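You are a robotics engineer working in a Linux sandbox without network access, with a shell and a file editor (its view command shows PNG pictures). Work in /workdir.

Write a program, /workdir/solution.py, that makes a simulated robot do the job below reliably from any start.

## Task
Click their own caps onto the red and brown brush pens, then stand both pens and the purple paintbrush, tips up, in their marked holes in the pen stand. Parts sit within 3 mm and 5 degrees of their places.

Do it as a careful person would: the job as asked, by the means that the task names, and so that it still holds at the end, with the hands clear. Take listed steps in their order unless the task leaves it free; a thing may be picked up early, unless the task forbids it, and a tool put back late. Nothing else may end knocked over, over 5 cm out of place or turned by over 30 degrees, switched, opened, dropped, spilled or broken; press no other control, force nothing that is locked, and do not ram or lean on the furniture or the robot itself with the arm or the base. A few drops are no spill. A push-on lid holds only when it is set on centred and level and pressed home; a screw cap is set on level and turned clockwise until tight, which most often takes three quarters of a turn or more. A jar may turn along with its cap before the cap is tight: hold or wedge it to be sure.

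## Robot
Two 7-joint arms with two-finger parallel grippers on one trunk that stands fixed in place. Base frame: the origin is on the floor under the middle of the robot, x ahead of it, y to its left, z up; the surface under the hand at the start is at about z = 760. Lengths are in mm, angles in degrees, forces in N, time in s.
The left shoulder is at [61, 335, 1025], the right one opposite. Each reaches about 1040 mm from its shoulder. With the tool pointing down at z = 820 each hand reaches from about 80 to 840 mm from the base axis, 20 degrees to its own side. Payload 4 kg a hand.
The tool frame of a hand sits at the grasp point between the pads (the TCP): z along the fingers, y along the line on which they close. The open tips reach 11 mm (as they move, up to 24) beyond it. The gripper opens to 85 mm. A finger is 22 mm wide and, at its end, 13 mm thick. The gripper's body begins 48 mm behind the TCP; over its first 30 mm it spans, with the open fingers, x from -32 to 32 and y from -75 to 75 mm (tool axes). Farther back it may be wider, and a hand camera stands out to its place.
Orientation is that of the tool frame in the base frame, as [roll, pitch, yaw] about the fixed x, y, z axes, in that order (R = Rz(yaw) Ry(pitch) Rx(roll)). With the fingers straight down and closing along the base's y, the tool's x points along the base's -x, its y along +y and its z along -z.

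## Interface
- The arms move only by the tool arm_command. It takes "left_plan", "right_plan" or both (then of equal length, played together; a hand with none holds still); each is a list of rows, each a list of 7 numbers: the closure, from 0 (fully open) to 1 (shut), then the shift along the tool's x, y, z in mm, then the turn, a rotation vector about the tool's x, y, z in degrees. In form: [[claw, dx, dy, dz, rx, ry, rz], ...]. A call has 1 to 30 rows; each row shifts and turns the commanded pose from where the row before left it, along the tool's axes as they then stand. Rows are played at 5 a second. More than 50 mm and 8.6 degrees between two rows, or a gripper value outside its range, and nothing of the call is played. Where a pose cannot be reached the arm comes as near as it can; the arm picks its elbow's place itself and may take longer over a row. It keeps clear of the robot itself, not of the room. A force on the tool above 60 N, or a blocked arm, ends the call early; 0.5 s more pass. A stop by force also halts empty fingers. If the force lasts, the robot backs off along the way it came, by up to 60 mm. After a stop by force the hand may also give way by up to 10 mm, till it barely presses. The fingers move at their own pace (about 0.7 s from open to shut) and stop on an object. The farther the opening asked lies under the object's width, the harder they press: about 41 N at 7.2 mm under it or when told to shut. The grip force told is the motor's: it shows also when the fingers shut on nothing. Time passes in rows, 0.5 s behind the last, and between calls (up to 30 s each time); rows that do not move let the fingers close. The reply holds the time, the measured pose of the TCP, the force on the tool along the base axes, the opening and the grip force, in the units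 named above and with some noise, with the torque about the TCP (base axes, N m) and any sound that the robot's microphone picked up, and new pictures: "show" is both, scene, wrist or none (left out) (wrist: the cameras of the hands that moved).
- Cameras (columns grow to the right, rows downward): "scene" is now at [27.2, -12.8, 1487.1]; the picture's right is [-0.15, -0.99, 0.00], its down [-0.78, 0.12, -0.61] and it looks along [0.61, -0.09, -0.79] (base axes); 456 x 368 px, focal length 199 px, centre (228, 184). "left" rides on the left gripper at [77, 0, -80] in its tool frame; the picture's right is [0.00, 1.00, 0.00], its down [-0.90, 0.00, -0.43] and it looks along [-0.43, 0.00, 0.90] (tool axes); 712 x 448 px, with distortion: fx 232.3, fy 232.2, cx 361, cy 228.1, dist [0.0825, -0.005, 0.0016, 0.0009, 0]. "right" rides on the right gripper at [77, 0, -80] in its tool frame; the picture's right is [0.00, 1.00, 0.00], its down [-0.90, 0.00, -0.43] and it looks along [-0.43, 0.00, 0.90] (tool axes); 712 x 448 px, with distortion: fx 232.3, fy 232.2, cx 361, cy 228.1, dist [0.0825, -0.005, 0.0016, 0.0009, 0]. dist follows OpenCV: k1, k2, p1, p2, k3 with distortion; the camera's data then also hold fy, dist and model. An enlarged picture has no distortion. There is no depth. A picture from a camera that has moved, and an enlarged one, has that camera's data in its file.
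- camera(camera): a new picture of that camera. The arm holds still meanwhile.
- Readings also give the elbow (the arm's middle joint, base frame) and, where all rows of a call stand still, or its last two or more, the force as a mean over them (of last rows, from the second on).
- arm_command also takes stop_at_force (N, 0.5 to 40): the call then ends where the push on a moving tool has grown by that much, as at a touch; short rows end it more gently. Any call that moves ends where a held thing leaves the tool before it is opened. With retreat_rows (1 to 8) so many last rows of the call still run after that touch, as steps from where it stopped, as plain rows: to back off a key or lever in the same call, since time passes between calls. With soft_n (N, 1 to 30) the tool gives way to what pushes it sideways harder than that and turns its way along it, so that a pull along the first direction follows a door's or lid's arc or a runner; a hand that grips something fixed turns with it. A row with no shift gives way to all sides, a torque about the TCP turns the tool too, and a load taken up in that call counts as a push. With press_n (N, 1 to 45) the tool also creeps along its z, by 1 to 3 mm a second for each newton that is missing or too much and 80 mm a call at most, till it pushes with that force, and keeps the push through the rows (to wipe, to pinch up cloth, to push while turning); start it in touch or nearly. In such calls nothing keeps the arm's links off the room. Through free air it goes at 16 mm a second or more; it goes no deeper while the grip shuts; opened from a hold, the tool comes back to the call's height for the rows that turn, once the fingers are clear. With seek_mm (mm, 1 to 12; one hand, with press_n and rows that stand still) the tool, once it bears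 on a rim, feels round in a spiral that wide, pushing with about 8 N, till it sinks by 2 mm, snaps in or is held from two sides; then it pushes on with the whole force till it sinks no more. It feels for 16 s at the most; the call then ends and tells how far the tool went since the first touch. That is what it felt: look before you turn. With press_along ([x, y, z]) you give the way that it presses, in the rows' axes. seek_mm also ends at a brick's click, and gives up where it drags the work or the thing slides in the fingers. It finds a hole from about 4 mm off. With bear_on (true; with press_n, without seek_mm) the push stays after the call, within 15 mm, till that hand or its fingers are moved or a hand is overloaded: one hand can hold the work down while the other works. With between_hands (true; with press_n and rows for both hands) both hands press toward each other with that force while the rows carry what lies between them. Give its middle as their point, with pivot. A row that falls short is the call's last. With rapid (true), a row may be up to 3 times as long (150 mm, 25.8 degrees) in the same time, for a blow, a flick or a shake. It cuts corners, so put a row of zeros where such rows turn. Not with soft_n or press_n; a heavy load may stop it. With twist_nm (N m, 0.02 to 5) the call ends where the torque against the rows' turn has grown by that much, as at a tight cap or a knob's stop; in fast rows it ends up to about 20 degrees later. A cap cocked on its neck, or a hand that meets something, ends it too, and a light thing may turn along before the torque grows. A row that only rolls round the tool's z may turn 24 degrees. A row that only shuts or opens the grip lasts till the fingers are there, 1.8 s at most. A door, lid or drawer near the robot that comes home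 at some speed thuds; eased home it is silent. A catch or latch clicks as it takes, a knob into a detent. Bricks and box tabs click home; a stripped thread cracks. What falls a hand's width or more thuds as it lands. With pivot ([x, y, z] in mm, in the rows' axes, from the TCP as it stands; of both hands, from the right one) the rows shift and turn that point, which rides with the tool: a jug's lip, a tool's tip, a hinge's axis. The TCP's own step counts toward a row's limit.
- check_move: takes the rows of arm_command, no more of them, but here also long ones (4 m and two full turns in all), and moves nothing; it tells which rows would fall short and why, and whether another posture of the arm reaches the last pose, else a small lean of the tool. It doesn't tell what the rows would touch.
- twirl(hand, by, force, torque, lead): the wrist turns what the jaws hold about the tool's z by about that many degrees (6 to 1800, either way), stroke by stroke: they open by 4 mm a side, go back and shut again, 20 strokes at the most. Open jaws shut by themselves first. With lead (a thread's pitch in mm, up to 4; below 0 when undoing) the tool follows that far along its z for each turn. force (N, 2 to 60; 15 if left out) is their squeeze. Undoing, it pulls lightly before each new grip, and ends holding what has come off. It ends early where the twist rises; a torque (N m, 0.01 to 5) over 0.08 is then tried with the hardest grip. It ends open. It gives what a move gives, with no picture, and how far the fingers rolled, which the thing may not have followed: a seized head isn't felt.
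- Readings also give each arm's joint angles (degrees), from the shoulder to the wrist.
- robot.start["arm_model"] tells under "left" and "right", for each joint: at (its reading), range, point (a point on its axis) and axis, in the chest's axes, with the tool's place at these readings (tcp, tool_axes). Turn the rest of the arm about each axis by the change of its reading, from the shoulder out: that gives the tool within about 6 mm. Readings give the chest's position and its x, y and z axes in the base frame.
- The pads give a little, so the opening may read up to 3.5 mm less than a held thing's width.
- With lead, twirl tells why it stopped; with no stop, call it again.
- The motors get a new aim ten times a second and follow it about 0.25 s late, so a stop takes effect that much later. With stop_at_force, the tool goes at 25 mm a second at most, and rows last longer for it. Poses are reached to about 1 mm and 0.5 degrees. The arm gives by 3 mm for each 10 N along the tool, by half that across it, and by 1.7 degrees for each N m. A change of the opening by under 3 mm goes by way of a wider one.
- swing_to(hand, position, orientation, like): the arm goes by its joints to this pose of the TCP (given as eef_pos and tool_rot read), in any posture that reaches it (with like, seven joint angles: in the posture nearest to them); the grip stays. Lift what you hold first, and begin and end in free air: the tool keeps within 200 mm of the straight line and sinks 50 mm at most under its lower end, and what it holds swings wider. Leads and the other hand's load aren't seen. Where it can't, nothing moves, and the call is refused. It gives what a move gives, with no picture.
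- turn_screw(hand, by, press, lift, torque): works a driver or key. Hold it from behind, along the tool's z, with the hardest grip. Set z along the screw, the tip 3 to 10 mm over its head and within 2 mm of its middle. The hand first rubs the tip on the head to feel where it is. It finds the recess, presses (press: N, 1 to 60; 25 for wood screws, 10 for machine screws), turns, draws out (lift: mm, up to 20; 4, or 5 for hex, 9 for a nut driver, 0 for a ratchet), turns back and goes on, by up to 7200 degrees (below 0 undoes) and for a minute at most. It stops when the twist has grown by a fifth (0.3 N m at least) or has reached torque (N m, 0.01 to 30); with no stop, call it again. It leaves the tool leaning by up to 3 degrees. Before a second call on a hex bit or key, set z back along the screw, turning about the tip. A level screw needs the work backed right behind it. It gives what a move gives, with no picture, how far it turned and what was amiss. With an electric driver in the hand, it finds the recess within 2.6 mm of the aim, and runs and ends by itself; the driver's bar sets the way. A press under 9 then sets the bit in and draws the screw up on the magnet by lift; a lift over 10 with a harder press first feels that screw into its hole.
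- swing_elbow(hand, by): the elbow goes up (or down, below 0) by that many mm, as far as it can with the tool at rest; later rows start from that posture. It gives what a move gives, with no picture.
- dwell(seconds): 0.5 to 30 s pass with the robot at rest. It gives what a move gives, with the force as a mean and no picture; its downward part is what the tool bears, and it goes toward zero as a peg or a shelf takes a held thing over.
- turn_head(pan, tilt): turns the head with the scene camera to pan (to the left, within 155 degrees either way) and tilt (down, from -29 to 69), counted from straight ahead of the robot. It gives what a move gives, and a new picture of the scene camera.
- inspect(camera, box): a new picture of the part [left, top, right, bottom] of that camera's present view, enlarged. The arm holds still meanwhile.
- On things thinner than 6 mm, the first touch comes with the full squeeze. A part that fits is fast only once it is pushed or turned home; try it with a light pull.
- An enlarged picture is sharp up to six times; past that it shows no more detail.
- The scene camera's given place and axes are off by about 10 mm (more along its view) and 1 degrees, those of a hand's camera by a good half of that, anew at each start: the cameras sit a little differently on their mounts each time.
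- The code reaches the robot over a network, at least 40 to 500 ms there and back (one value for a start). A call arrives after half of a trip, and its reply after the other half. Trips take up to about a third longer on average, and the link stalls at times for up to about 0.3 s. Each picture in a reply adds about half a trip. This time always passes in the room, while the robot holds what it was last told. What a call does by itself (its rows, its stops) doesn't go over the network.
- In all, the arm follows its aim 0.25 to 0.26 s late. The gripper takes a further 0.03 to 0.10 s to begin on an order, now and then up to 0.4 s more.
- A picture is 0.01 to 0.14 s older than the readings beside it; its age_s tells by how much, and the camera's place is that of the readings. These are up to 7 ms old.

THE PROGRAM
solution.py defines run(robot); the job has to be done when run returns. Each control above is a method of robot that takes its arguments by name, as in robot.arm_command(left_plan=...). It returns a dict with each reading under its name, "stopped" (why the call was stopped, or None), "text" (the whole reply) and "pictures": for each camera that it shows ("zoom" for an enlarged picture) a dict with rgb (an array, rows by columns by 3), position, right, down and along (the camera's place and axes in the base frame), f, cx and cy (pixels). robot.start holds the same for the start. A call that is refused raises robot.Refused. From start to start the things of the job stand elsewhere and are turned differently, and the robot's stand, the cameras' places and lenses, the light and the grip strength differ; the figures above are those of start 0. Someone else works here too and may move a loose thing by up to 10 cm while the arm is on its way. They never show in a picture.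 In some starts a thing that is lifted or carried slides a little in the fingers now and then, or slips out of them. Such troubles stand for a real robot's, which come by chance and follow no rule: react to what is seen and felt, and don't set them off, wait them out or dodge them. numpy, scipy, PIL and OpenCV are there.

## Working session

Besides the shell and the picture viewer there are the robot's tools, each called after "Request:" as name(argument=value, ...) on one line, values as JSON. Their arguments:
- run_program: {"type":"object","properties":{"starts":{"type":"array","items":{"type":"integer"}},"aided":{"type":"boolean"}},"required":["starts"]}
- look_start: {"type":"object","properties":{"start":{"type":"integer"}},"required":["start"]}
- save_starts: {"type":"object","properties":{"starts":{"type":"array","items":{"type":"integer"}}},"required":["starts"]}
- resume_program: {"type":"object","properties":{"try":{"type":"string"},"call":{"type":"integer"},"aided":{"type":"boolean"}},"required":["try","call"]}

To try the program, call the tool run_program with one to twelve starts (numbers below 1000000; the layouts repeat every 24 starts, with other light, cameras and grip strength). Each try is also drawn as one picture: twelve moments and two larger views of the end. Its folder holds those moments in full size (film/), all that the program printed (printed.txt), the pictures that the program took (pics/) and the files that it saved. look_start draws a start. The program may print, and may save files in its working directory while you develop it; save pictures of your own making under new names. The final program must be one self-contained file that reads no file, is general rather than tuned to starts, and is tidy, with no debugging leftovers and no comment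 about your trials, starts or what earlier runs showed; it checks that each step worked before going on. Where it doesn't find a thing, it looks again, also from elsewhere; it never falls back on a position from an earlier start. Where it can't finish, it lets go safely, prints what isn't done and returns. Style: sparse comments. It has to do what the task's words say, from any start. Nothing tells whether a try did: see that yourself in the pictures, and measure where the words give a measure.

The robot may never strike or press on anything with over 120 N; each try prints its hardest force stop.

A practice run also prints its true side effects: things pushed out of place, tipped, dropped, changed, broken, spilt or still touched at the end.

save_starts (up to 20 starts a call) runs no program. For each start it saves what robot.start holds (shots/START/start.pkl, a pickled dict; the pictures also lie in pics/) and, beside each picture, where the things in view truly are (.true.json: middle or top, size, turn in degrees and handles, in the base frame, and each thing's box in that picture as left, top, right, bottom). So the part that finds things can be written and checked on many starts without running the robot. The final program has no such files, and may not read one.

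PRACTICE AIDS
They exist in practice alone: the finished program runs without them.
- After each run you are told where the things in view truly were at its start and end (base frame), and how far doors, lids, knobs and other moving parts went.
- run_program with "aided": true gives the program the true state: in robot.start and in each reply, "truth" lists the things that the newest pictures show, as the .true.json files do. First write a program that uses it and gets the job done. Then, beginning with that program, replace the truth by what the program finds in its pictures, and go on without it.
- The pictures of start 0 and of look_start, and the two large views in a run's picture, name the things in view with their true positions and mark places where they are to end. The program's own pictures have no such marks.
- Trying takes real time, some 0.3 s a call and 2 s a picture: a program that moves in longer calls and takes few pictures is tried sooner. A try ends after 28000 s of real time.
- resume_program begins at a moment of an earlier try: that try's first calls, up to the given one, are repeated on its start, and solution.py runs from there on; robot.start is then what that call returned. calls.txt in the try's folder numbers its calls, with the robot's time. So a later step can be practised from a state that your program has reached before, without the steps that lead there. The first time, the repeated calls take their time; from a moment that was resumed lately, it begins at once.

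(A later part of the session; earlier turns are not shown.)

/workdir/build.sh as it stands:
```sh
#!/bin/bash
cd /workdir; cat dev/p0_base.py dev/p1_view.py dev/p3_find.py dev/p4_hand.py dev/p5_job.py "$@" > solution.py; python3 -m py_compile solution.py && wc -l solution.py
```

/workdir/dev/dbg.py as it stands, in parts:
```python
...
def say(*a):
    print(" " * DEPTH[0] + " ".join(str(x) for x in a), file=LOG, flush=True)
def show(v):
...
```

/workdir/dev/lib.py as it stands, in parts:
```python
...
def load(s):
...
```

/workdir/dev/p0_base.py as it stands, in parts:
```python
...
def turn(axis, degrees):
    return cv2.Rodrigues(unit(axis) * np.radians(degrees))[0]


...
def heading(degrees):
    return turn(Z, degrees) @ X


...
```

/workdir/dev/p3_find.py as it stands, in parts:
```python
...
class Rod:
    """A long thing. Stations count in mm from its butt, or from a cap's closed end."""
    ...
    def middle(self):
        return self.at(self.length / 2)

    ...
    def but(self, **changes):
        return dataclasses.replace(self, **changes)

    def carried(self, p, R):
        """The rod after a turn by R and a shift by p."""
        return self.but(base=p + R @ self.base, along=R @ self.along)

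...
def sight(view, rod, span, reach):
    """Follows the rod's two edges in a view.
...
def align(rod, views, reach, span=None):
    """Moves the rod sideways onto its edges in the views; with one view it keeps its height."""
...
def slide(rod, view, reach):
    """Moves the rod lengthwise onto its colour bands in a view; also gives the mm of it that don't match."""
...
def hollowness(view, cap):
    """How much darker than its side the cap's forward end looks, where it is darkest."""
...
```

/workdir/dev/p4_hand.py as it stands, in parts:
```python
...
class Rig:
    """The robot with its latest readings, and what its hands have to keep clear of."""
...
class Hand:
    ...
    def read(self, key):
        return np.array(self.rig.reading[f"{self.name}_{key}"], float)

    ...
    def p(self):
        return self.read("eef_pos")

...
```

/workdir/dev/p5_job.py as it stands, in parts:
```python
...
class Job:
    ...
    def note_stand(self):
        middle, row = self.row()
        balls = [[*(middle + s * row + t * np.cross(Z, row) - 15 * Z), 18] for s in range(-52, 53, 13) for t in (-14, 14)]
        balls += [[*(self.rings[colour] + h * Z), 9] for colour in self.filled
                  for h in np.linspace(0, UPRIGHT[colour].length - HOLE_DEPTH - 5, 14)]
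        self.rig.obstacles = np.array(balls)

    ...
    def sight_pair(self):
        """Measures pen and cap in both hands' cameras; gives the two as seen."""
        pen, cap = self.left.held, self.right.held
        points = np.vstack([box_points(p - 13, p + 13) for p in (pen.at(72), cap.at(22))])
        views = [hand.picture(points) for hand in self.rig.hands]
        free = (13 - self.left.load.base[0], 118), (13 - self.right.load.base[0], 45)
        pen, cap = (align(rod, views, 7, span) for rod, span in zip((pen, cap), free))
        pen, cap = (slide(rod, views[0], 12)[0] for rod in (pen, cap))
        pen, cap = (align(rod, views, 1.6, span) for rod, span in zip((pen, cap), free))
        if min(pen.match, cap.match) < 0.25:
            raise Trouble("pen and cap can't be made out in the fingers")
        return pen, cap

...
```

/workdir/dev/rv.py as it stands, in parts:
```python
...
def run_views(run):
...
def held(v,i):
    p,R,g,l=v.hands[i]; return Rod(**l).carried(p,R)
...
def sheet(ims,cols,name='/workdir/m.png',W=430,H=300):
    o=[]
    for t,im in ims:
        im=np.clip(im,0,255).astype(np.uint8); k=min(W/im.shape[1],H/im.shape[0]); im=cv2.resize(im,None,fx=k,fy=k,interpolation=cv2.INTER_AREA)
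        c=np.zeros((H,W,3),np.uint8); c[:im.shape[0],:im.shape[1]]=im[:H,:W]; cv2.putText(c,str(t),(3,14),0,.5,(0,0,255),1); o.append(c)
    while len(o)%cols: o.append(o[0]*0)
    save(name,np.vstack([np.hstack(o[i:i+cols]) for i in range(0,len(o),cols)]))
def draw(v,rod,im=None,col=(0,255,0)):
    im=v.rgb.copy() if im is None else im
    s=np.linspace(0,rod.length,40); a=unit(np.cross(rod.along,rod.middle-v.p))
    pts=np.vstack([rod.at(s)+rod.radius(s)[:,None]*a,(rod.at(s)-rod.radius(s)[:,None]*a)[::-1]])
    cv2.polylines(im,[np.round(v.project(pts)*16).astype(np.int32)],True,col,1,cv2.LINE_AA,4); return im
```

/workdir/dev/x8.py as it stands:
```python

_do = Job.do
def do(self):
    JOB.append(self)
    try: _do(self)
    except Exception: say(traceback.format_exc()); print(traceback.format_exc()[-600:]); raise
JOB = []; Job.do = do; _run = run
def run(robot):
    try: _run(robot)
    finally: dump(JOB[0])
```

```bash
cd /workdir; grep -v '^ *T ' runs/013_start1003/log.txt | grep -B32 -A28 "! sight_pair" | cut -c1-210
```

```text
  . 121 swing l t=255.3 p [373.4 222.6 799.1] err 0.4 dq 9 F [-0.2  0.4  0. ] gap 19.6 q [ -6  34 -34 126  37  30 -41]  
  . 122 arm_c l t=258.0 p [373.  223.2 784. ] F [-0.3 -0.9  1. ] gap 19.6 q [ -4  35 -31 127  40  28 -43] stopped in row 10 (left hand): the force on the tool changed by as much as was asked; the commanded pose
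  . 123 arm_c l t=259.1 p [372.7 223.4 785.2] F [-0.3  1.  -0.4] gap 19.6 q [ -4  35 -31 127  40  28 -43]  
  . 124 arm_c l t=260.4 p [372.6 223.4 785.1] F [ 0.1 -0.   0. ] gap 10.4 q [ -4  35 -31 127  39  28 -43]  
  . 125 arm_c l t=261.9 p [373.3 222.8 830. ] F [-0.6 -0.4  0. ] gap 10.4 q [-10  30 -38 124  32  36 -36]  
 < pick <red pen mid [380.3 220.8 764.5] hd -14.9 el 0.0 m 0.92> gap 10.4
 . 126 swing l t=263.1 p [364.  223.8 853.8] err 0.4 dq 3 F [ 0.1 -0.1 -0.5] gap 10.4 q [-13  26 -42 124  28  39 -33]  
 . 127 swing l t=265.4 p [388.8 250.3 860.5] err 0.6 dq 1 F [-0.7  0.4  0. ] gap 10.4 q [-33  39 -48 110  12  54  -4]  
 . 128 swing l t=268.3 p [429.7 280.7 856. ] err 0.5 dq 1 F [-0.6  0.8  0. ] gap 10.4 q [-46  50 -40 103 -12  58  35]  
 . 129 swing l t=269.3 p [439.  286.1 829. ] err 0.2 dq 1 F [-0.3  0.7 -0.1] gap 10.4 q [-45  54 -38 102 -11  56  36]  
 > pick <grip right red cap s13 p0 w1 e0 o0 crowd 0 cost 0.0> [410.1  40.4 765.4] @129 t=269.3
  . 130 swing r t=271.1 p [ 329.4 -340.7  991.8] err 0.3 dq 3 F [-0.5 -0.8  0. ] gap 85.6 q [-82  23 -97 117  22  68 136]  
  . 131 swing r t=273.7 p [ 358.5 -222.4  944.5] err 0.4 dq 0 F [ 0.2 -0.6 -0.3] gap 85.6 q [-43  26 -76 117  23  57 117]  
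  . 132 swing r t=276.1 p [376.9 -97.6 902.9] err 0.3 dq 0 F [ 1.1 -0.2 -0.6] gap 85.6 q [ -8  33 -58 109  28  52 101]  
  . 133 swing r t=278.3 p [419.6  37.9 842.5] err 0.4 dq 1 F [-0.4 -0.6 -0.6] gap 85.6 q [ 22  47 -42  88  35  58  92]  
  . 135 arm_c r t=280.7 p [419.8  37.6 842.9] F [0.1 0.  0. ] gap 25.4 q [ 22  47 -42  88  35  58  92]  
  . 136 swing r t=281.9 p [419.4  38.6 798.6] err 0.7 dq 5 F [ 0.  -0.2  0.2] gap 25.4 q [ 23  51 -39  90  38  53  90]  
  . 137 arm_c r t=284.6 p [421.   37.6 783.8] F [ 0.2 -0.2  0.2] gap 25.4 q [ 24  52 -38  90  39  51  90] stopped in row 10 (right hand): the force on the tool changed by as much as was asked; the commanded pos
  . 138 arm_c r t=285.7 p [421.1  37.5 784.8] F [ 0.4 -0.3 -1. ] gap 25.4 q [ 24  52 -38  90  39  51  90]  
  . 139 arm_c r t=287.1 p [421.2  37.7 785.3] F [-0.1 -0.2  1. ] gap 12.3 q [ 24  52 -38  90  39  52  90]  
  . 140 arm_c r t=288.5 p [420.9  37.5 829.8] F [-0.1 -0.4  0.1] gap 12.3 q [ 22  48 -41  89  36  57  92]  
 < pick <red cap mid [410.2  40.6 765.4] hd 165.4 el 0.0 m 0.90> gap 12.3
 . 141 swing l t=290.1 p [409.6 179.8 828.7] err 0.8 dq 1 F [ 0.2 -0.5 -0.9] gap 10.4 q [-35  51 -40 113 -19  42  35]  
 . 142 swing r t=291.4 p [415.8  33.2 855.8] err 0.4 dq 0 F [ 0.   0.5 -0.1] gap 12.3 q [ 21  46 -42  89  34  59  93]  
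 . 143 swing r t=293.0 p [415.6  23.6 862.2] err 0.6 dq 1 F [-0.4  0.3 -0.2] gap 12.3 q [ 27  37 -34 101  42  45  78]  
 . 144 swing r t=294.8 p [425.2  20.8 860. ] err 0.6 dq 1 F [-1.1  0.9  0. ] gap 12.3 q [ 26  34 -34 110  58  35  60]  
 . 145 swing r t=297.1 p [445.4  17.2 855.9] err 0.4 dq 1 F [ 0.2  0.1 -0.3] gap 12.3 q [ 28  30 -19 119  77   9  45]  
 . 146 swing r t=299.7 p [482.5   4.5 851. ] err 0.7 dq 2 F [-0.1 -1.   0.4] gap 12.3 q [  6  40 -18 118  85 -26  57]  
 . 147 swing r t=301.0 p [487.4   5.5 828.2] err 0.9 dq 1 F [ 1.1  0.2 -0.2] gap 12.3 q [  7  43 -16 117  80 -27  64]  
 . 148 swing l t=302.6 p [378.7  63.4 828.4] err 0.9 dq 1 F [-0.1 -0.1 -0.4] gap 10.4 q [-20  50 -41 119 -33  27  35]  
 > line_up  @148 t=302.6
  > sight_pair  @148 t=302.6
   ! sight_pair: pen and cap can't be made out in the fingers
  ! line_up: pen and cap can't be made out in the fingers
 ! cap_pen: pen and cap can't be made out in the fingers
> recover pen and cap can't be made out in the fingers @150 t=302.6
 . 151 swing l t=305.0 p [401.2 172.4 838.5] err 0.7 dq 1 F [ 0.1 -0.3  0.9] gap 10.4 q [-36  50 -40 115 -22  41  38]  
 . 152 swing l t=306.6 p [439.6 286.1 828.8] err 0.8 dq 2 F [-0.6 -0.1 -0.5] gap 10.4 q [-44  53 -37 102 -11  56  37]  
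 > lay right @152 t=306.6
  . 153 swing r t=308.9 p [466.2  11.6 832. ] err 0.9 dq 1 F [-0.6 -0.7 -1. ] gap 12.3 q [ 18  36 -16 117  94  -9  38]  
  . 154 swing r t=310.7 p [449.3  18.5 831.2] err 0.4 dq 1 F [-0.3  0.2  0.3] gap 12.3 q [ 30  34 -17 117  77  10  45]  
  . 155 swing r t=312.2 p [437.2  20.  833.8] err 0.3 dq 1 F [-0.5  0.1  0.9] gap 12.3 q [ 34  34 -19 115  67  20  50]  
  . 156 swing r t=313.9 p [430.7  25.1 832.5] err 0.3 dq 1 F [-0.9  0.2  1. ] gap 12.3 q [ 38  35 -17 109  50  28  66]  
  . 157 swing r t=315.8 p [421.   28.5 833.4] err 0.3 dq 1 F [ 0.9 -0.2 -0.5] gap 12.3 q [ 38  37 -17 101  32  39  86]  
  . 158 swing r t=317.4 p [420.9  37.3 825.4] err 0.5 dq 1 F [-0.9  0.6 -0.8] gap 12.3 q [ 29  45 -28  89  25  53  99]  
  . 159 swing r t=318.4 p [421.2  37.9 799.7] err 0.5 dq 3 F [ 0.2 -0.4 -0.6] gap 12.3 q [ 29  48 -28  90  27  50  98]  
  . 160 arm_c r t=320.9 p [421.5  37.2 785.4] F [-1.1 -0.8  0.6] gap 12.3 q [ 29  49 -28  90  28  48  97] stopped in row 9 (right hand): the force on the tool changed by as much as was asked; the commanded pose
  . 161 arm_c r t=322.4 p [421.6  37.3 785.4] F [0.1 0.1 0.2] gap 42.9 q [ 29  49 -28  90  28  48  97]  
  . 162 arm_c r t=323.7 p [420.7  37.7 845.2] F [-0.2  0.4  0.4] gap 42.9 q [ 28  44 -31  88  25  56  99]  
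 > lay left @162 t=323.7
  . 163 swing r t=325.9 p [381.  -89.6 899. ] err 0.6 dq 0 F [ 0.9 -0.1  0.2] gap 42.9 q [  2  28 -41 108  15  49 114]  
  . 164 swing r t=328.4 p [ 357.2 -212.7  943.9] err 0.5 dq 0 F [-0.5 -0.1 -0.2] gap 42.9 q [-35  19 -60 116  10  54 130]  
  . 165 swing r t=331.5 p [ 323.4 -329.4  994.2] err 0.3 dq 2 F [-0.1  0.  -0.1] gap 42.9 q [-80  23 -96 116  19  69 139]  
  . 166 swing r t=333.1 p [ 329.8 -480.2 1029. ] err 0.5 dq 5 F [ 0.5 -0.2  0.2] gap 42.9 q [-96  31 -99 106  31  80 150]  
  . 167 swing l t=334.2 p [433.2 283.1 856. ] err 0.6 dq 1 F [ 0.7 -0.2  0.8] gap 10.4 q [-46  50 -40 102 -12  58  35]  
  . 168 swing l t=337.1 p [386.5 251.2 860.6] err 0.4 dq 2 F [ 0.3 -0.3 -0.5] gap 10.4 q [-33  38 -47 111  11  53  -4]  
  . 169 swing l t=339.6 p [355.9 222.8 853.4] err 0.5 dq 1 F [0.6 0.9 0.1] gap 10.4 q [-15  26 -45 125  29  39 -35]  
  . 170 swing l t=340.8 p [372.2 221.9 826.5] err 0.2 dq 2 F [-0.7 -0.4  0.7] gap 10.4 q [-10  30 -39 125  34  36 -39]  
  . 171 swing l t=341.9 p [372.5 221.8 800.3] err 0.5 dq 6 F [-0.2  0.4  1. ] gap 10.4 q [ -6  33 -34 126  37  30 -42]  
  . 172 arm_c l t=344.6 p [372.3 222.4 785. ] F [ 0.  -0.1  0.4] gap 10.4 q [ -4  35 -31 127  40  28 -44] stopped in row 10 (left hand): the force on the tool changed by as much as was asked; the commanded pose
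  . 173 arm_c l t=346.1 p [372.3 222.4 785. ] F [ 0.3  0.1 -0.1] gap 40.2 q [ -4  35 -31 127  40  28 -44]  
```

```bash
cd /workdir && export OMP_NUM_THREADS=1 OPENBLAS_NUM_THREADS=1 && cat > /tmp/a.py <<'E'
exec(open('/workdir/dev/rv.py').read())
V,level=run_views('013_start1003')
views=[V[149],V[150]]
pen,cap=held(views[0],0),held(views[0],1)
ims=[(v.n,draw(v,cap,draw(v,pen))) for v in views]
L=[Rod(**views[0].hands[i][3]) for i in (0,1)]
free = (13 - L[0].base[0], 118), (13 - L[1].base[0], 45)
pen, cap = (align(rod, views, 7, span) for rod, span in zip((pen, cap), free)); print(pen,cap,pen.match,cap.match)
pen, cap = (slide(rod, views[0], 12)[0] for rod in (pen, cap))
pen, cap = (align(rod, views, 1.6, span) for rod, span in zip((pen, cap), free)); print(pen.match,cap.match,free)
for r,s in zip((pen,cap),free): print([sight(v,r,s,1.6)[1:] for v in views])
ims+=[(v.n,draw(v,cap,draw(v,pen))) for v in views]
sheet(ims,2,W=712,H=450)
E
python3 /tmp/a.py; grep -h '< sight_pair' runs/01[23]_*/log.txt | sed 's/.*m \([0-9.]*\)> <.* m \([0-9.]*\)>.*/\1 \2/' | sort -k2 | head -8 | tr '\n' ';'; echo;  grep -h '< sight_pair' runs/01[23]_*/log.txt | sed 's/.*m \([0-9.]*\)> <.* m \([0-9.]*\)>.*/\1 \2/' | sort  | head -8 | tr '\n' ';'
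```

```text
red pen red cap 0.7305931995953342 0.23294948891017359
0.732761955713406 0.19890248639563973 ((np.float64(70.44160604343267), 118), (np.float64(24.561736027306495), 45))
[(array([ 0.12, -0.  ]), np.float64(0.7696223888202803)), (array([0.12, 0.06]), np.float64(0.7334358626995513))]
[(array([-0., -0.]), np.float64(0.1989024863956397)), (array([-0., -0.]), np.float64(0.6684469926473311))]
0.69 0.27;0.73 0.34;0.72 0.45;0.74 0.47;0.75 0.49;0.71 0.50;0.75 0.53;0.76 0.53;
0.67 0.64;0.67 0.68;0.67 0.68;0.67 0.72;0.68 0.66;0.68 0.74;0.68 0.77;0.68 0.77;
```

View /workdir/m.png

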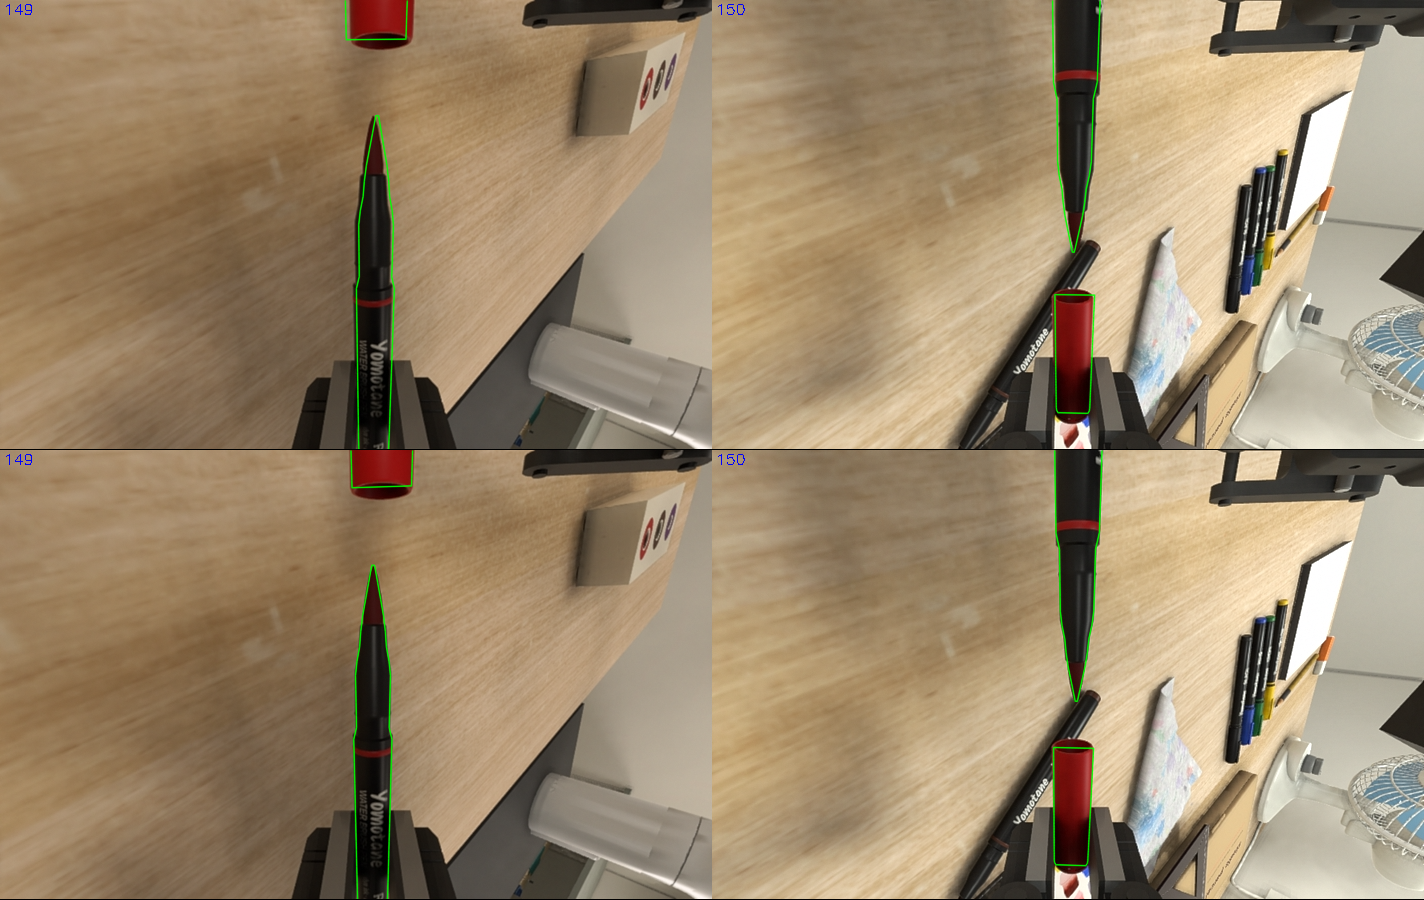

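```bash
cd /workdir && export OMP_NUM_THREADS=1 OPENBLAS_NUM_THREADS=1 && cat > dev/sum.py <<'E'
import re,sys,glob,numpy as np
for d in sorted(glob.glob(f'runs/{sys.argv[1]}_*')):
    L=open(d+'/log.txt').read()
    first={}
    for k,mid,hd in re.findall(r'< find  = \[<(.*?) mid \[(.*?)\] hd (\S+)',L): first.setdefault(k,(np.array(mid.split(),float)[:2].round().astype(int),hd))
    ref=first['red pen'][0]
    print(d[5:],ref,' '.join(f"{k.split()[0][:2]}{k.split()[1][:3]}{v[0]-ref}" for k,v in first.items() if 'capped' not in k and k!='red pen'),
      '| pair',L.count('> sight_pair'),'hole',L.count('> sight_hole'),'again',L.count('> take_again'),'out',L.count('> set_out'),'trouble',L.count('> recover')-1)
    print('     holl',[ (round(abs(float(a)-float(b)),2)) for a,b in zip(*[iter(re.findall(r'< hollowness.* = (\S+)',L))]*2)],
       'pick',min(re.findall(r'< pick .* m (\S+)>',L)),'hole',min(re.findall(r'< sight_hole .* m (\S+)>',L)),'surv',min(re.findall(r'< survey .*? m (\S+)>',L)),
       'z',re.findall(r'< sight_hole  = \[<.*? mid \[.* (\S+?) ?\] hd',L))
E
python3 dev/sum.py 013; cat runs/013_start42/calls.txt | head -5; ls runs/013_start42
```

```text
013_start1003 [510  88] recap[184 -74] brpen[  1 -54] brcap[167 -83] pupai[  35 -210] | pair 7 hole 4 again 0 out 3 trouble 1
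     holl [0.64, 0.92, 0.59] pick 0.66 hole 0.51 surv 0.72 z ['923.9', '924.2', '901.8', '901.5']
013_start117 [511  86] recap[184 -73] brpen[  1 -53] brcap[167 -82] pupai[  35 -209] | pair 5 hole 4 again 0 out 3 trouble 0
     holl [0.57, 0.67] pick 0.70 hole 0.55 surv 0.80 z ['925.3', '924.6', '901.4', '901.7']
013_start142 [510  88] recap[184 -74] brpen[  0 -54] brcap[168 -75] pupai[  34 -210] | pair 6 hole 5 again 1 out 3 trouble 0
     holl [0.76, 0.76] pick 0.66 hole 0.53 surv 0.77 z ['929.4', '925.2', '924.7', '903.7', '903.4']
013_start167 [510  88] recap[185 -75] brpen[  1 -54] brcap[164 -70] pupai[  35 -210] | pair 5 hole 4 again 0 out 3 trouble 0
     holl [0.68, 0.83] pick 0.60 hole 0.52 surv 0.75 z ['925.3', '924.6', '902.7', '902.8']
013_start2050 [561 139] recap[183 -74] brpen[  0 -54] brcap[166 -83] pupai[  34 -210] | pair 4 hole 6 again 1 out 3 trouble 0
     holl [0.58, 0.76] pick 0.70 hole 0.61 surv 0.82 z ['929.7', '924.6', '925.6', '924.6', '903.1', '902.8']
013_start31337 [511 186] recap[184 -74] brpen[  1 -54] brcap[166 -72] pupai[  34 -210] | pair 4 hole 4 again 0 out 3 trouble 0
     holl [0.77, 0.79] pick 0.69 hole 0.55 surv 0.77 z ['925.8', '925.6', '901.3', '902.1']
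013_start42 [511 137] recap[184 -74] brpen[  1 -53] brcap[166 -83] pupai[  35 -210] | pair 5 hole 4 again 0 out 3 trouble 0
     holl [0.56, 0.65] pick 0.70 hole 0.59 surv 0.80 z ['925.3', '924.4', '902.', '902.1']
013_start500012 [511 138] recap[184 -74] brpen[  1 -53] brcap[166 -83] pupai[  34 -210] | pair 5 hole 5 again 0 out 3 trouble 0
     holl [0.67, 0.66] pick 0.64 hole 0.60 surv 0.80 z ['924.6', '925.3', '900.9', '901.6', '903.2']
013_start67 [510  88] recap[184 -74] brpen[  1 -54] brcap[167 -72] pupai[  34 -210] | pair 4 hole 5 again 1 out 3 trouble 0
     holl [0.67, 0.6] pick 0.70 hole 0.45 surv 0.73 z ['925.7', '925.3', '927.8', '903.8', '904.3']
013_start92 [510 139] recap[184 -75] brpen[  1 -54] brcap[167 -84] pupai[  35 -210] | pair 4 hole 4 again 0 out 3 trouble 0
     holl [0.56, 0.71] pick 0.64 hole 0.52 surv 0.75 z ['925.', '927.4', '904.2', '902.5']
1 2.4 s swing_to
2 4.2 s swing_to
3 6.4 s swing_to
4 8.1 s swing_to
5 8.2 s camera
calls.txt
film
film.png
log.txt
pics
printed.txt
solution.py
views.pkl
```

```bash
cd /workdir && sed -i 's/if min(pen.match, cap.match) < 0.25:/if pen.match < 0.25 or cap.match < 0.15:/' dev/p5_job.py && cat > dev/x9.py <<'E'

# fault injection (dev only): my own drops, wrong beliefs about the load and about places
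import os
SEED = int(os.getcwd().split("start")[-1]); RNG = np.random.default_rng(SEED)
LEFT = {"drop": 3, "slide": 3, "move": 2, "stand": 1}
_call2 = Rig.call
def call(self, control, **a):
    r = _call2(self, control, **a)
    for h in self.hands:
        if control == "swing_to" and a["hand"] == h.name and h.load and h.gap > 3 and h.p[2] > self.level + 45:
            u = RNG.random()
            if u < 0.04 and LEFT["drop"]:
                LEFT["drop"] -= 1; say("FAULT drop", h.name, show(h.held)); print("FAULT drop", h.load, h.held.middle.round())
                _call2(self, "arm_command", **{h.name + "_plan": [[1 - (h.gap + 5) / 85] + [0] * 6] * 3})
                _call2(self, "arm_command", **{h.name + "_plan": [[1.0] + [0] * 6] * 2})
            elif u > 0.96 and LEFT["slide"] and abs(h.load.along[1]) < 0.5:
                LEFT["slide"] -= 1; d, deg = RNG.uniform(-7, 7), RNG.uniform(-8, 8); say("FAULT slide", h.name, h.load, round(d, 1), round(deg, 1))
                c = np.array([0, 0, 18.]); S = turn(Y, deg); h.load = h.load.carried(c - S @ c + d * h.load.along, S)
    return r
Rig.call = call
_pick = Job.pick
def pick(self, grip, spot):
    if RNG.random() < 0.15 and LEFT["move"]:
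        LEFT["move"] -= 1; d = heading(RNG.uniform(0, 360)) * RNG.uniform(10, 90); say("FAULT move", grip.rod, d.round())
        grip.rod = grip.rod.but(base=grip.rod.base + d); self.last_seen[str(grip.rod)] = grip.rod
    return _pick(self, grip, spot)
Job.pick = pick
_sp = Job.standing_pose
def standing_pose(self, butt):
    if RNG.random() < 0.2 and LEFT["stand"] and not self.filled:
        LEFT["stand"] -= 1; d = heading(RNG.uniform(0, 360)) * RNG.uniform(10, 90); say("FAULT stand", d.round())
        self.rings = {k: v + d for k, v in self.rings.items()}; self.note_stand(); butt = butt + d
    return _sp(self, butt)
Job.standing_pose = standing_pose
E
./build.sh dev/dbg.py dev/x8.py dev/x9.py
```

```text
1490 solution.py
```

Request:
run_program(starts=[0,1,2,3,4,5,6,7], aided=true)

```text
start 0: the program ran to its end; ended at 1198 s after 624 calls; force stops 0; side effects: none; picture: runs/014_start0/film.png
truly, at the start (base frame, mm): red brush pen middle [511.0, 88.0, 765.0], turned -156.0 degrees; brown brush pen middle [510.0, 58.0, 765.0], turned -156.0 degrees; round paintbrush middle [540.0, -147.0, 770.0], turned -70.0 degrees; red pen cap middle [696.0, 14.0, 766.0], turned 18.0 degrees; brown pen cap middle [675.0, 19.0, 767.0], turned 21.0 degrees; pen stand middle [400.0, -340.0, 781.0], turned -90.0 degrees; stained paper towel middle [613.0, 148.0, 764.0]; sketchbook cover middle [598.0, -269.0, 764.0], turned to -0.0 degrees (shut 180.0, open 0.0); black brush pen middle [586.0, 299.0, 766.0], turned -94.0 degrees; blue brush pen middle [580.0, 329.0, 766.0], turned -94.0 degrees; sketchbook middle [595.0, -57.0, 764.0], turned -89.0 degrees; black pen cap middle [637.0, 297.0, 767.0], turned -94.0 degrees; green brush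 pen middle [586.0, 357.0, 766.0], turned -91.0 degrees; blue pen cap middle [631.0, 328.0, 767.0], turned -94.0 degrees; set square middle [763.0, 158.0, 785.0], turned -87.0 degrees; yellow brush pen middle [580.0, 389.0, 766.0], turned -92.0 degrees
truly, at the end (base frame, mm): red brush pen middle [400.0, -298.0, 835.0], turned 167.0 degrees; brown brush pen middle [400.0, -340.0, 835.0], turned 56.0 degrees; round paintbrush middle [400.0, -382.0, 863.0], turned 117.0 degrees; red pen cap middle [401.0, -298.0, 886.0], turned 14.0 degrees; brown pen cap middle [401.0, -340.0, 886.0], turned -39.0 degrees; pen stand middle [400.0, -340.0, 781.0], turned -90.0 degrees; mixing dish middle [540.0, -465.0, 765.0], turned -86.0 degrees; watercolour block middle [565.0, 535.0, 765.0], turned -93.0 degrees; sponge middle [550.0, -610.0, 776.0]; yellow brush pen middle [580.0, 389.0, 766.0], turned -92.0 degrees; green brush pen middle [586.0, 357.0, 766.0], turned -91.0 degrees; blue brush pen middle [580.0, 329.0, 766.0], turned -94.0 degrees; black brush pen middle [586.0, 299.0, 766.0], turned -94.0 degrees; yellow pen cap middle [631.0, 390.0, 767.0], turned -92.0 degrees; rinse jar middle [675.0, -435.0, 807.0], turned -90.0 degrees; green pen cap middle [637.0, 358.0, 767.0], turned -91.0 degrees
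truly, parts that move: sketchbook cover turns from 180 (shut) to 0 (open) degrees: -0 at the start, -0 to -0 on the way, -0 at the end; supply box lid turns from 0 (shut) to 125 (open) degrees: -0 at the start, -0 to -0 on the way, -0 at the end
Setback: a pose is out of the left hand's reach
FAULT drop brown pen [446. 277. 814.]
Setback: the brown pen slipped out of the fingers
FAULT drop red cap [531.  -2. 819.]
Setback: the red cap slipped out of the fingers
FAULT drop brown pen [418. 171. 814.]
Setback: the brown pen slipped out of the fingers
Setback: the brown pen isn't where it was
Both pens are capped, and all three stand in their holes.

start 1: the program ran to its end; ended at 1247 s after 660 calls; force stops 0; side effects: none; picture: runs/014_start1/film.png
truly, at the start (base frame, mm): red brush pen middle [561.0, 187.0, 765.0], turned -156.0 degrees; brown brush pen middle [562.0, 134.0, 765.0], turned -154.0 degrees; round paintbrush middle [590.0, -45.0, 770.0], turned -70.0 degrees; red pen cap middle [746.0, 114.0, 766.0], turned 17.0 degrees; brown pen cap middle [727.0, 100.0, 767.0], turned 23.0 degrees; pen stand middle [450.0, -240.0, 781.0], turned -90.0 degrees; sketchbook cover middle [646.0, -168.0, 764.0], turned to -0.0 degrees (shut 180.0, open 0.0); mixing dish middle [590.0, -365.0, 765.0], turned -86.0 degrees; stained paper towel middle [663.0, 248.0, 764.0]; black brush pen middle [637.0, 399.0, 766.0], turned -94.0 degrees; rinse jar middle [725.0, -335.0, 807.0], turned -90.0 degrees; blue brush pen middle [631.0, 429.0, 766.0], turned -94.0 degrees; green brush pen middle [637.0, 457.0, 766.0], turned -91.0 degrees; black pen cap middle [687.0, 397.0, 767.0], turned -94.0 degrees; blue pen cap middle [681.0, 428.0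, 767.0], turned -94.0 degrees; yellow brush pen middle [631.0, 489.0, 766.0], turned -92.0 degrees
truly, at the end (base frame, mm): red brush pen middle [451.0, -197.0, 835.0], turned 120.0 degrees; brown brush pen middle [451.0, -240.0, 835.0], turned 122.0 degrees; round paintbrush middle [450.0, -281.0, 863.0], turned 33.0 degrees; red pen cap middle [451.0, -197.0, 886.0], turned 32.0 degrees; brown pen cap middle [452.0, -240.0, 886.0], turned 22.0 degrees; pen stand middle [450.0, -240.0, 781.0], turned -90.0 degrees; sponge middle [600.0, -510.0, 776.0]; mixing dish middle [590.0, -365.0, 765.0], turned -86.0 degrees; yellow brush pen middle [631.0, 489.0, 766.0], turned -92.0 degrees; blue brush pen middle [631.0, 429.0, 766.0], turned -94.0 degrees; green brush pen middle [637.0, 457.0, 766.0], turned -91.0 degrees; black brush pen middle [637.0, 399.0, 766.0], turned -94.0 degrees; masking tape middle [610.0, -630.0, 769.0], turned -90.0 degrees; watercolour block middle [615.0, 635.0, 765.0], turned -93.0 degrees; yellow pen cap middle [681.0, 489.0, 767.0], turned -92.0 degrees; blue pen cap middle [681.0, 428.0, 767.0], turned -94.0 degrees
truly, parts that move: sketchbook cover turns from 180 (shut) to 0 (open) degrees: -0 at the start, -0 to -0 on the way, -0 at the end; supply box lid turns from 0 (shut) to 125 (open) degrees: -0 at the start, -0 to -0 on the way, -0 at the end
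Setback: the red cap isn't where it was
FAULT drop brown pen [494. 205. 821.]
Setback: the brown pen slipped out of the fingers
Setback: the brown pen isn't where it was
FAULT drop purple paintbrush [ 486. -224.  927.]
Setback: the purple paintbrush slipped out of the fingers
Setback: a pose is out of the right hand's reach
FAULT drop purple paintbrush [371.  15. 907.]
Setback: the purple paintbrush slipped out of the fingers
Both pens are capped, and all three stand in their holes.

start 2: the program ran to its end; ended at 938 s after 528 calls; force stops 0; side effects: none; picture: runs/014_start2/film.png
truly, at the start (base frame, mm): red brush pen middle [511.0, 137.0, 765.0], turned -156.0 degrees; brown brush pen middle [506.0, 111.0, 765.0], turned -157.0 degrees; round paintbrush middle [544.0, -73.0, 770.0], turned -67.0 degrees; red pen cap middle [696.0, 64.0, 766.0], turned 17.0 degrees; brown pen cap middle [669.0, 70.0, 767.0], turned 21.0 degrees; pen stand middle [400.0, -290.0, 781.0], turned -90.0 degrees; sketchbook cover middle [607.0, -193.0, 764.0], turned to -0.0 degrees (shut 180.0, open 0.0); mixing dish middle [540.0, -415.0, 765.0], turned -86.0 degrees; rinse jar middle [675.0, -385.0, 807.0], turned -90.0 degrees; ochre paint cake middle [746.0, -246.0, 769.0], turned -90.0 degrees; sienna paint cake middle [746.0, -268.0, 769.0], turned -89.0 degrees; green paint cake middle [746.0, -224.0, 769.0], turned -88.0 degrees; grey paint cake middle [746.0, -290.0, 769.0], turned -92.0 degrees; emerald paint cake middle [746.0, -202.0, 769.0], turned -91.0 degrees; sky paint cake middle [746.0, -180.0, 769.0], turned -89.0 degrees; paint box middle [760.0, -235.0, 766.0], turned -90.0 degrees
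truly, at the end (base frame, mm): red brush pen middle [400.0, -248.0, 835.0], turned 106.0 degrees; brown brush pen middle [401.0, -290.0, 835.0], turned -17.0 degrees; round paintbrush middle [400.0, -332.0, 863.0], turned 106.0 degrees; red pen cap middle [400.0, -247.0, 886.0], turned 45.0 degrees; brown pen cap middle [402.0, -290.0, 886.0], turned 17.0 degrees; pen stand middle [400.0, -290.0, 781.0], turned -90.0 degrees; sponge middle [550.0, -560.0, 776.0]; mixing dish middle [540.0, -415.0, 765.0], turned -86.0 degrees; yellow brush pen middle [581.0, 439.0, 766.0], turned -92.0 degrees; watercolour block middle [565.0, 585.0, 765.0], turned -93.0 degrees; green brush pen middle [587.0, 407.0, 766.0], turned -91.0 degrees; blue brush pen middle [581.0, 379.0, 766.0], turned -94.0 degrees; black brush pen middle [587.0, 349.0, 766.0], turned -94.0 degrees; masking tape middle [560.0, -680.0, 769.0], turned -90.0 degrees; yellow pen cap middle [631.0, 439.0, 767.0], turned -92.0 degrees; green pen cap middle [637.0, 408.0, 767.0], turned -91.0 degrees
truly, parts that move: sketchbook cover turns from 180 (shut) to 0 (open) degrees: -0 at the start, -0 to -0 on the way, -0 at the end; supply box lid turns from 0 (shut) to 125 (open) degrees: -0 at the start, -0 to -0 on the way, -0 at the end
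Setback: the brown cap isn't where it was
FAULT drop brown capped pen [372. 100. 819.]
Setback: the brown capped pen slipped out of the fingers
FAULT drop purple paintbrush [ 400. -332.  899.]
Setback: the red capped pen isn't where it was
Both pens are capped, and all three stand in their holes.

start 3: the program ran to its end; ended at 1105 s after 577 calls; force stops 0; side effects: none; picture: runs/014_start3/film.png
truly, at the start (base frame, mm): red brush pen middle [511.0, 137.0, 765.0], turned -156.0 degrees; brown brush pen middle [512.0, 84.0, 765.0], turned -153.0 degrees; round paintbrush middle [545.0, -67.0, 770.0], turned -69.0 degrees; red pen cap middle [696.0, 64.0, 766.0], turned 17.0 degrees; brown pen cap middle [677.0, 54.0, 767.0], turned 25.0 degrees; stained paper towel middle [613.0, 198.0, 764.0]; black brush pen middle [587.0, 349.0, 766.0], turned -94.0 degrees; blue brush pen middle [581.0, 379.0, 766.0], turned -94.0 degrees; black pen cap middle [637.0, 347.0, 767.0], turned -94.0 degrees; green brush pen middle [587.0, 407.0, 766.0], turned -91.0 degrees; pen stand middle [400.0, -290.0, 781.0], turned -90.0 degrees; blue pen cap middle [631.0, 378.0, 767.0], turned -94.0 degrees; set square middle [763.0, 207.0, 785.0], turned -87.0 degrees; yellow brush pen middle [581.0, 439.0, 766.0], turned -92.0 degrees; sketchbook middle [599.0, 22.0, 764.0], turned -89.0 degrees; green pen cap middle [637.0, 408.0, 767.0], turned -91.0 degrees
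truly, at the end (base frame, mm): red brush pen middle [400.0, -248.0, 835.0], turned 108.0 degrees; brown brush pen middle [400.0, -290.0, 835.0], turned 98.0 degrees; round paintbrush middle [399.0, -332.0, 863.0], turned 101.0 degrees; red pen cap middle [401.0, -248.0, 886.0], turned 45.0 degrees; brown pen cap middle [399.0, -289.0, 886.0], turned 135.0 degrees; pen stand middle [400.0, -290.0, 781.0], turned -90.0 degrees; sponge middle [550.0, -560.0, 776.0]; mixing dish middle [540.0, -415.0, 765.0], turned -86.0 degrees; yellow brush pen middle [581.0, 439.0, 766.0], turned -92.0 degrees; watercolour block middle [565.0, 585.0, 765.0], turned -93.0 degrees; green brush pen middle [587.0, 407.0, 766.0], turned -91.0 degrees; blue brush pen middle [581.0, 379.0, 766.0], turned -94.0 degrees; black brush pen middle [587.0, 349.0, 766.0], turned -94.0 degrees; masking tape middle [560.0, -680.0, 769.0], turned -90.0 degrees; yellow pen cap middle [631.0, 439.0, 767.0], turned -92.0 degrees; green pen cap middle [637.0, 408.0, 767.0], turned -91.0 degrees
truly, parts that move: sketchbook cover turns from 180 (shut) to 0 (open) degrees: -0 at the start, -0 to -0 on the way, -0 at the end; supply box lid turns from 0 (shut) to 125 (open) degrees: -0 at the start, -0 to -0 on the way, -0 at the end
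Setback: the red pen isn't where it was
Setback: the brown pen isn't where it was
FAULT drop red cap [381. -47. 834.]
Setback: the red cap slipped out of the fingers
Both pens are capped, and all three stand in their holes.

start 4: the program ran to its end; ended at 1044 s after 512 calls; force stops 0; side effects: none; picture: runs/014_start4/film.png
truly, at the start (base frame, mm): red brush pen middle [511.0, 187.0, 765.0], turned -156.0 degrees; brown brush pen middle [503.0, 140.0, 765.0], turned -149.0 degrees; round paintbrush middle [544.0, -23.0, 770.0], turned -67.0 degrees; red pen cap middle [696.0, 114.0, 766.0], turned 17.0 degrees; brown pen cap middle [671.0, 123.0, 767.0], turned 29.0 degrees; pen stand middle [400.0, -240.0, 781.0], turned -90.0 degrees; sketchbook cover middle [607.0, -143.0, 764.0], turned to -0.0 degrees (shut 180.0, open 0.0); mixing dish middle [540.0, -365.0, 765.0], turned -86.0 degrees; rinse jar middle [675.0, -335.0, 807.0], turned -90.0 degrees; ochre paint cake middle [746.0, -196.0, 769.0], turned -90.0 degrees; sienna paint cake middle [746.0, -218.0, 769.0], turned -89.0 degrees; green paint cake middle [746.0, -174.0, 769.0], turned -88.0 degrees; grey paint cake middle [746.0, -240.0, 769.0], turned -92.0 degrees; stained paper towel middle [613.0, 248.0, 764.0]; emerald paint cake middle [746.0, -152.0, 769.0], turned -91.0 degrees; sky paint cake middle [746.0, -130.0, 769.0], turned -89.0 degrees
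truly, at the end (base frame, mm): red brush pen middle [400.0, -198.0, 835.0], turned 110.0 degrees; brown brush pen middle [400.0, -240.0, 835.0], turned 117.0 degrees; round paintbrush middle [400.0, -282.0, 863.0], turned 106.0 degrees; red pen cap middle [401.0, -198.0, 886.0], turned 45.0 degrees; brown pen cap middle [399.0, -240.0, 886.0], turned 163.0 degrees; sponge middle [550.0, -510.0, 776.0]; pen stand middle [400.0, -240.0, 781.0], turned -90.0 degrees; yellow brush pen middle [581.0, 489.0, 766.0], turned -92.0 degrees; mixing dish middle [540.0, -365.0, 765.0], turned -86.0 degrees; blue brush pen middle [581.0, 429.0, 766.0], turned -94.0 degrees; green brush pen middle [587.0, 457.0, 766.0], turned -91.0 degrees; black brush pen middle [587.0, 399.0, 766.0], turned -94.0 degrees; masking tape middle [560.0, -630.0, 769.0], turned -90.0 degrees; watercolour block middle [565.0, 635.0, 765.0], turned -93.0 degrees; yellow pen cap middle [631.0, 489.0, 767.0], turned -92.0 degrees; blue pen cap middle [631.0, 428.0, 767.0], turned -94.0 degrees
truly, parts that move: sketchbook cover turns from 180 (shut) to 0 (open) degrees: -0 at the start, -0 to -0 on the way, -0 at the end; supply box lid turns from 0 (shut) to 125 (open) degrees: -0 at the start, -0 to -0 on the way, -0 at the end
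Setback: the red pen isn't where it was
Setback: the purple ring can't be made out
Setback: the brown capped pen isn't where it was
Both pens are capped, and all three stand in their holes.

start 5: the program ran to its end; ended at 1027 s after 537 calls; force stops 0; side effects: none; picture: runs/014_start5/film.png
truly, at the start (base frame, mm): red brush pen middle [561.0, 137.0, 765.0], turned -156.0 degrees; brown brush pen middle [556.0, 96.0, 765.0], turned -156.0 degrees; round paintbrush middle [594.0, -73.0, 770.0], turned -67.0 degrees; red pen cap middle [746.0, 64.0, 766.0], turned 17.0 degrees; brown pen cap middle [720.0, 57.0, 767.0], turned 21.0 degrees; pen stand middle [450.0, -290.0, 781.0], turned -90.0 degrees; stained paper towel middle [663.0, 198.0, 764.0]; sketchbook middle [645.0, 18.0, 764.0], turned -87.0 degrees; sketchbook cover middle [657.0, -193.0, 764.0], turned to -0.0 degrees (shut 180.0, open 0.0); black brush pen middle [637.0, 349.0, 766.0], turned -94.0 degrees; blue brush pen middle [631.0, 379.0, 766.0], turned -94.0 degrees; mixing dish middle [590.0, -415.0, 765.0], turned -86.0 degrees; green brush pen middle [637.0, 407.0, 766.0], turned -91.0 degrees; black pen cap middle [687.0, 347.0, 767.0], turned -94.0 degrees; blue pen cap middle [681.0, 378.0, 767.0], turned -94.0 degrees; yellow brush pen middle [631.0, 439.0, 766.0], turned -92.0 degrees
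truly, at the end (base frame, mm): red brush pen middle [450.0, -248.0, 836.0], turned 128.0 degrees; brown brush pen middle [451.0, -289.0, 835.0], turned -27.0 degrees; round paintbrush middle [450.0, -331.0, 864.0], turned -180.0 degrees; red pen cap middle [451.0, -248.0, 886.0], turned 28.0 degrees; brown pen cap middle [450.0, -289.0, 886.0], turned 114.0 degrees; pen stand middle [450.0, -290.0, 781.0], turned -90.0 degrees; mixing dish middle [590.0, -415.0, 765.0], turned -86.0 degrees; sponge middle [600.0, -560.0, 776.0]; yellow brush pen middle [631.0, 439.0, 766.0], turned -92.0 degrees; watercolour block middle [615.0, 585.0, 765.0], turned -93.0 degrees; green brush pen middle [637.0, 407.0, 766.0], turned -91.0 degrees; blue brush pen middle [631.0, 379.0, 766.0], turned -94.0 degrees; black brush pen middle [637.0, 349.0, 766.0], turned -94.0 degrees; masking tape middle [610.0, -680.0, 769.0], turned -90.0 degrees; yellow pen cap middle [681.0, 439.0, 767.0], turned -92.0 degrees
truly, parts that move: sketchbook cover turns from 180 (shut) to 0 (open) degrees: -0 at the start, -0 to -0 on the way, -0 at the end; supply box lid turns from 0 (shut) to 125 (open) degrees: -0 at the start, -0 to -0 on the way, -0 at the end; paint box lid turns from 0 (shut) to 180 (open) degrees: 180 at the start, 180 to 180 on the way, 180 at the end
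FAULT drop brown cap [409.  40. 807.]
Setback: the brown cap slipped out of the fingers
FAULT drop brown pen [490. 185. 818.]
Setback: the brown pen slipped out of the fingers
FAULT drop brown capped pen [362. 168. 834.]
Setback: the brown capped pen slipped out of the fingers
Setback: the purple ring can't be made out
Setback: the purple paintbrush isn't where it was
Both pens are capped, and all three stand in their holes.

start 6: the program ran to its end; ended at 1483 s after 676 calls; force stops 0; side effects: none; picture: runs/014_start6/film.png
truly, at the start (base frame, mm): red brush pen middle [511.0, 287.0, 765.0], turned -156.0 degrees; brown brush pen middle [512.0, 234.0, 765.0], turned -153.0 degrees; round paintbrush middle [540.0, 80.0, 770.0], turned -71.0 degrees; red pen cap middle [696.0, 214.0, 766.0], turned 17.0 degrees; brown pen cap middle [677.0, 204.0, 767.0], turned 25.0 degrees; pen stand middle [400.0, -140.0, 781.0], turned -90.0 degrees; black brush pen middle [587.0, 499.0, 766.0], turned -94.0 degrees; blue brush pen middle [581.0, 529.0, 766.0], turned -94.0 degrees; green brush pen middle [587.0, 557.0, 766.0], turned -91.0 degrees; stained paper towel middle [613.0, 348.0, 764.0]; black pen cap middle [637.0, 497.0, 767.0], turned -94.0 degrees; yellow brush pen middle [581.0, 589.0, 766.0], turned -92.0 degrees; blue pen cap middle [631.0, 528.0, 767.0], turned -94.0 degrees; green pen cap middle [637.0, 558.0, 767.0], turned -91.0 degrees; yellow pen cap middle [631.0, 589.0, 767.0], turned -92.0 degrees; sketchbook cover middle [595.0, -43.0, 764.0], turned to -0.0 degrees (shut 180.0, open 0.0)
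truly, at the end (base frame, mm): red brush pen middle [400.0, -98.0, 835.0], turned -166.0 degrees; brown brush pen middle [400.0, -139.0, 835.0], turned 105.0 degrees; round paintbrush middle [400.0, -182.0, 863.0], turned 105.0 degrees; red pen cap middle [401.0, -97.0, 886.0], turned 44.0 degrees; brown pen cap middle [399.0, -138.0, 886.0], turned 139.0 degrees; sponge middle [550.0, -410.0, 776.0]; masking tape middle [560.0, -530.0, 769.0], turned -90.0 degrees; blue brush pen middle [581.0, 529.0, 766.0], turned -94.0 degrees; black brush pen middle [587.0, 499.0, 766.0], turned -94.0 degrees; green brush pen middle [587.0, 557.0, 766.0], turned -91.0 degrees; yellow brush pen middle [581.0, 589.0, 766.0], turned -92.0 degrees; mixing dish middle [540.0, -265.0, 765.0], turned -86.0 degrees; blue pen cap middle [631.0, 528.0, 767.0], turned -94.0 degrees; black pen cap middle [637.0, 497.0, 767.0], turned -94.0 degrees; stained paper towel middle [613.0, 348.0, 764.0]; green pen cap middle [637.0, 558.0, 767.0], turned -91.0 degrees
truly, parts that move: sketchbook cover turns from 180 (shut) to 0 (open) degrees: -0 at the start, -0 to -0 on the way, -0 at the end; water mister trigger turns from 0 (shut) to 20 (open) degrees: -0 at the start, -0 to -0 on the way, -0 at the end; supply box lid turns from 0 (shut) to 125 (open) degrees: -0 at the start, -0 to -0 on the way, -0 at the end
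Setback: the red cap isn't where it was
FAULT drop red pen [401. 185. 815.]
Setback: the red pen slipped out of the fingers
Both pens are capped, and all three stand in their holes.

start 7: the program ran to its end; ended at 1465 s after 757 calls; force stops 0; side effects: none; picture: runs/014_start7/film.png
truly, at the start (base frame, mm): red brush pen middle [511.0, 87.0, 765.0], turned -156.0 degrees; brown brush pen middle [509.0, 36.0, 765.0], turned -153.0 degrees; round paintbrush middle [544.0, -123.0, 770.0], turned -67.0 degrees; red pen cap middle [696.0, 14.0, 766.0], turned 17.0 degrees; brown pen cap middle [674.0, 5.0, 767.0], turned 24.0 degrees; pen stand middle [400.0, -340.0, 781.0], turned -90.0 degrees; sketchbook cover middle [607.0, -243.0, 764.0], turned to -0.0 degrees (shut 180.0, open 0.0); stained paper towel middle [613.0, 148.0, 764.0]; mixing dish middle [540.0, -465.0, 765.0], turned -86.0 degrees; black brush pen middle [587.0, 299.0, 766.0], turned -94.0 degrees; rinse jar middle [675.0, -435.0, 807.0], turned -90.0 degrees; blue brush pen middle [581.0, 329.0, 766.0], turned -94.0 degrees; sketchbook middle [595.0, -32.0, 764.0], turned -87.0 degrees; green brush pen middle [587.0, 357.0, 766.0], turned -91.0 degrees; black pen cap middle [637.0, 297.0, 767.0], turned -94.0 degrees; blue pen cap middle [631.0, 328.0, 767.0], turned -94.0 degrees
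truly, at the end (base frame, mm): red brush pen middle [400.0, -298.0, 835.0], turned -131.0 degrees; brown brush pen middle [400.0, -340.0, 835.0], turned -23.0 degrees; round paintbrush middle [378.0, 221.0, 764.0], turned 74.0 degrees; red pen cap middle [401.0, -298.0, 886.0], turned 43.0 degrees; brown pen cap middle [401.0, -341.0, 886.0], turned -36.0 degrees; pen stand middle [400.0, -340.0, 781.0], turned -90.0 degrees; mixing dish middle [540.0, -465.0, 765.0], turned -86.0 degrees; watercolour block middle [565.0, 535.0, 765.0], turned -93.0 degrees; sponge middle [550.0, -610.0, 776.0]; yellow brush pen middle [581.0, 389.0, 766.0], turned -92.0 degrees; green brush pen middle [587.0, 357.0, 766.0], turned -91.0 degrees; blue brush pen middle [581.0, 329.0, 766.0], turned -94.0 degrees; black brush pen middle [587.0, 299.0, 766.0], turned -94.0 degrees; yellow pen cap middle [631.0, 389.0, 767.0], turned -92.0 degrees; rinse jar middle [675.0, -435.0, 807.0], turned -90.0 degrees; green pen cap middle [637.0, 358.0, 767.0], turned -91.0 degrees
truly, parts that move: sketchbook cover turns from 180 (shut) to 0 (open) degrees: -0 at the start, -0 to -0 on the way, -0 at the end; supply box lid turns from 0 (shut) to 125 (open) degrees: -0 at the start, -0 to -0 on the way, -0 at the end
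FAULT drop red pen [371. 220. 834.]
Setback: the red pen slipped out of the fingers
FAULT drop brown cap [458. -56. 814.]
Setback: the brown cap slipped out of the fingers
FAULT drop red pen [438. 270. 815.]
Setback: the red pen slipped out of the fingers
Setback: the purple ring can't be made out
Setback: the purple paintbrush is out of reach
Setback: the purple paintbrush is out of reach
Setback: the purple paintbrush is out of reach
Setback: no clear way for the left hand
Setback: the purple paintbrush isn't where it was
Setback: the purple paintbrush isn't where it was
Setback: no clear way for the left hand
Not done: stand the purple paintbrush in its hole
```

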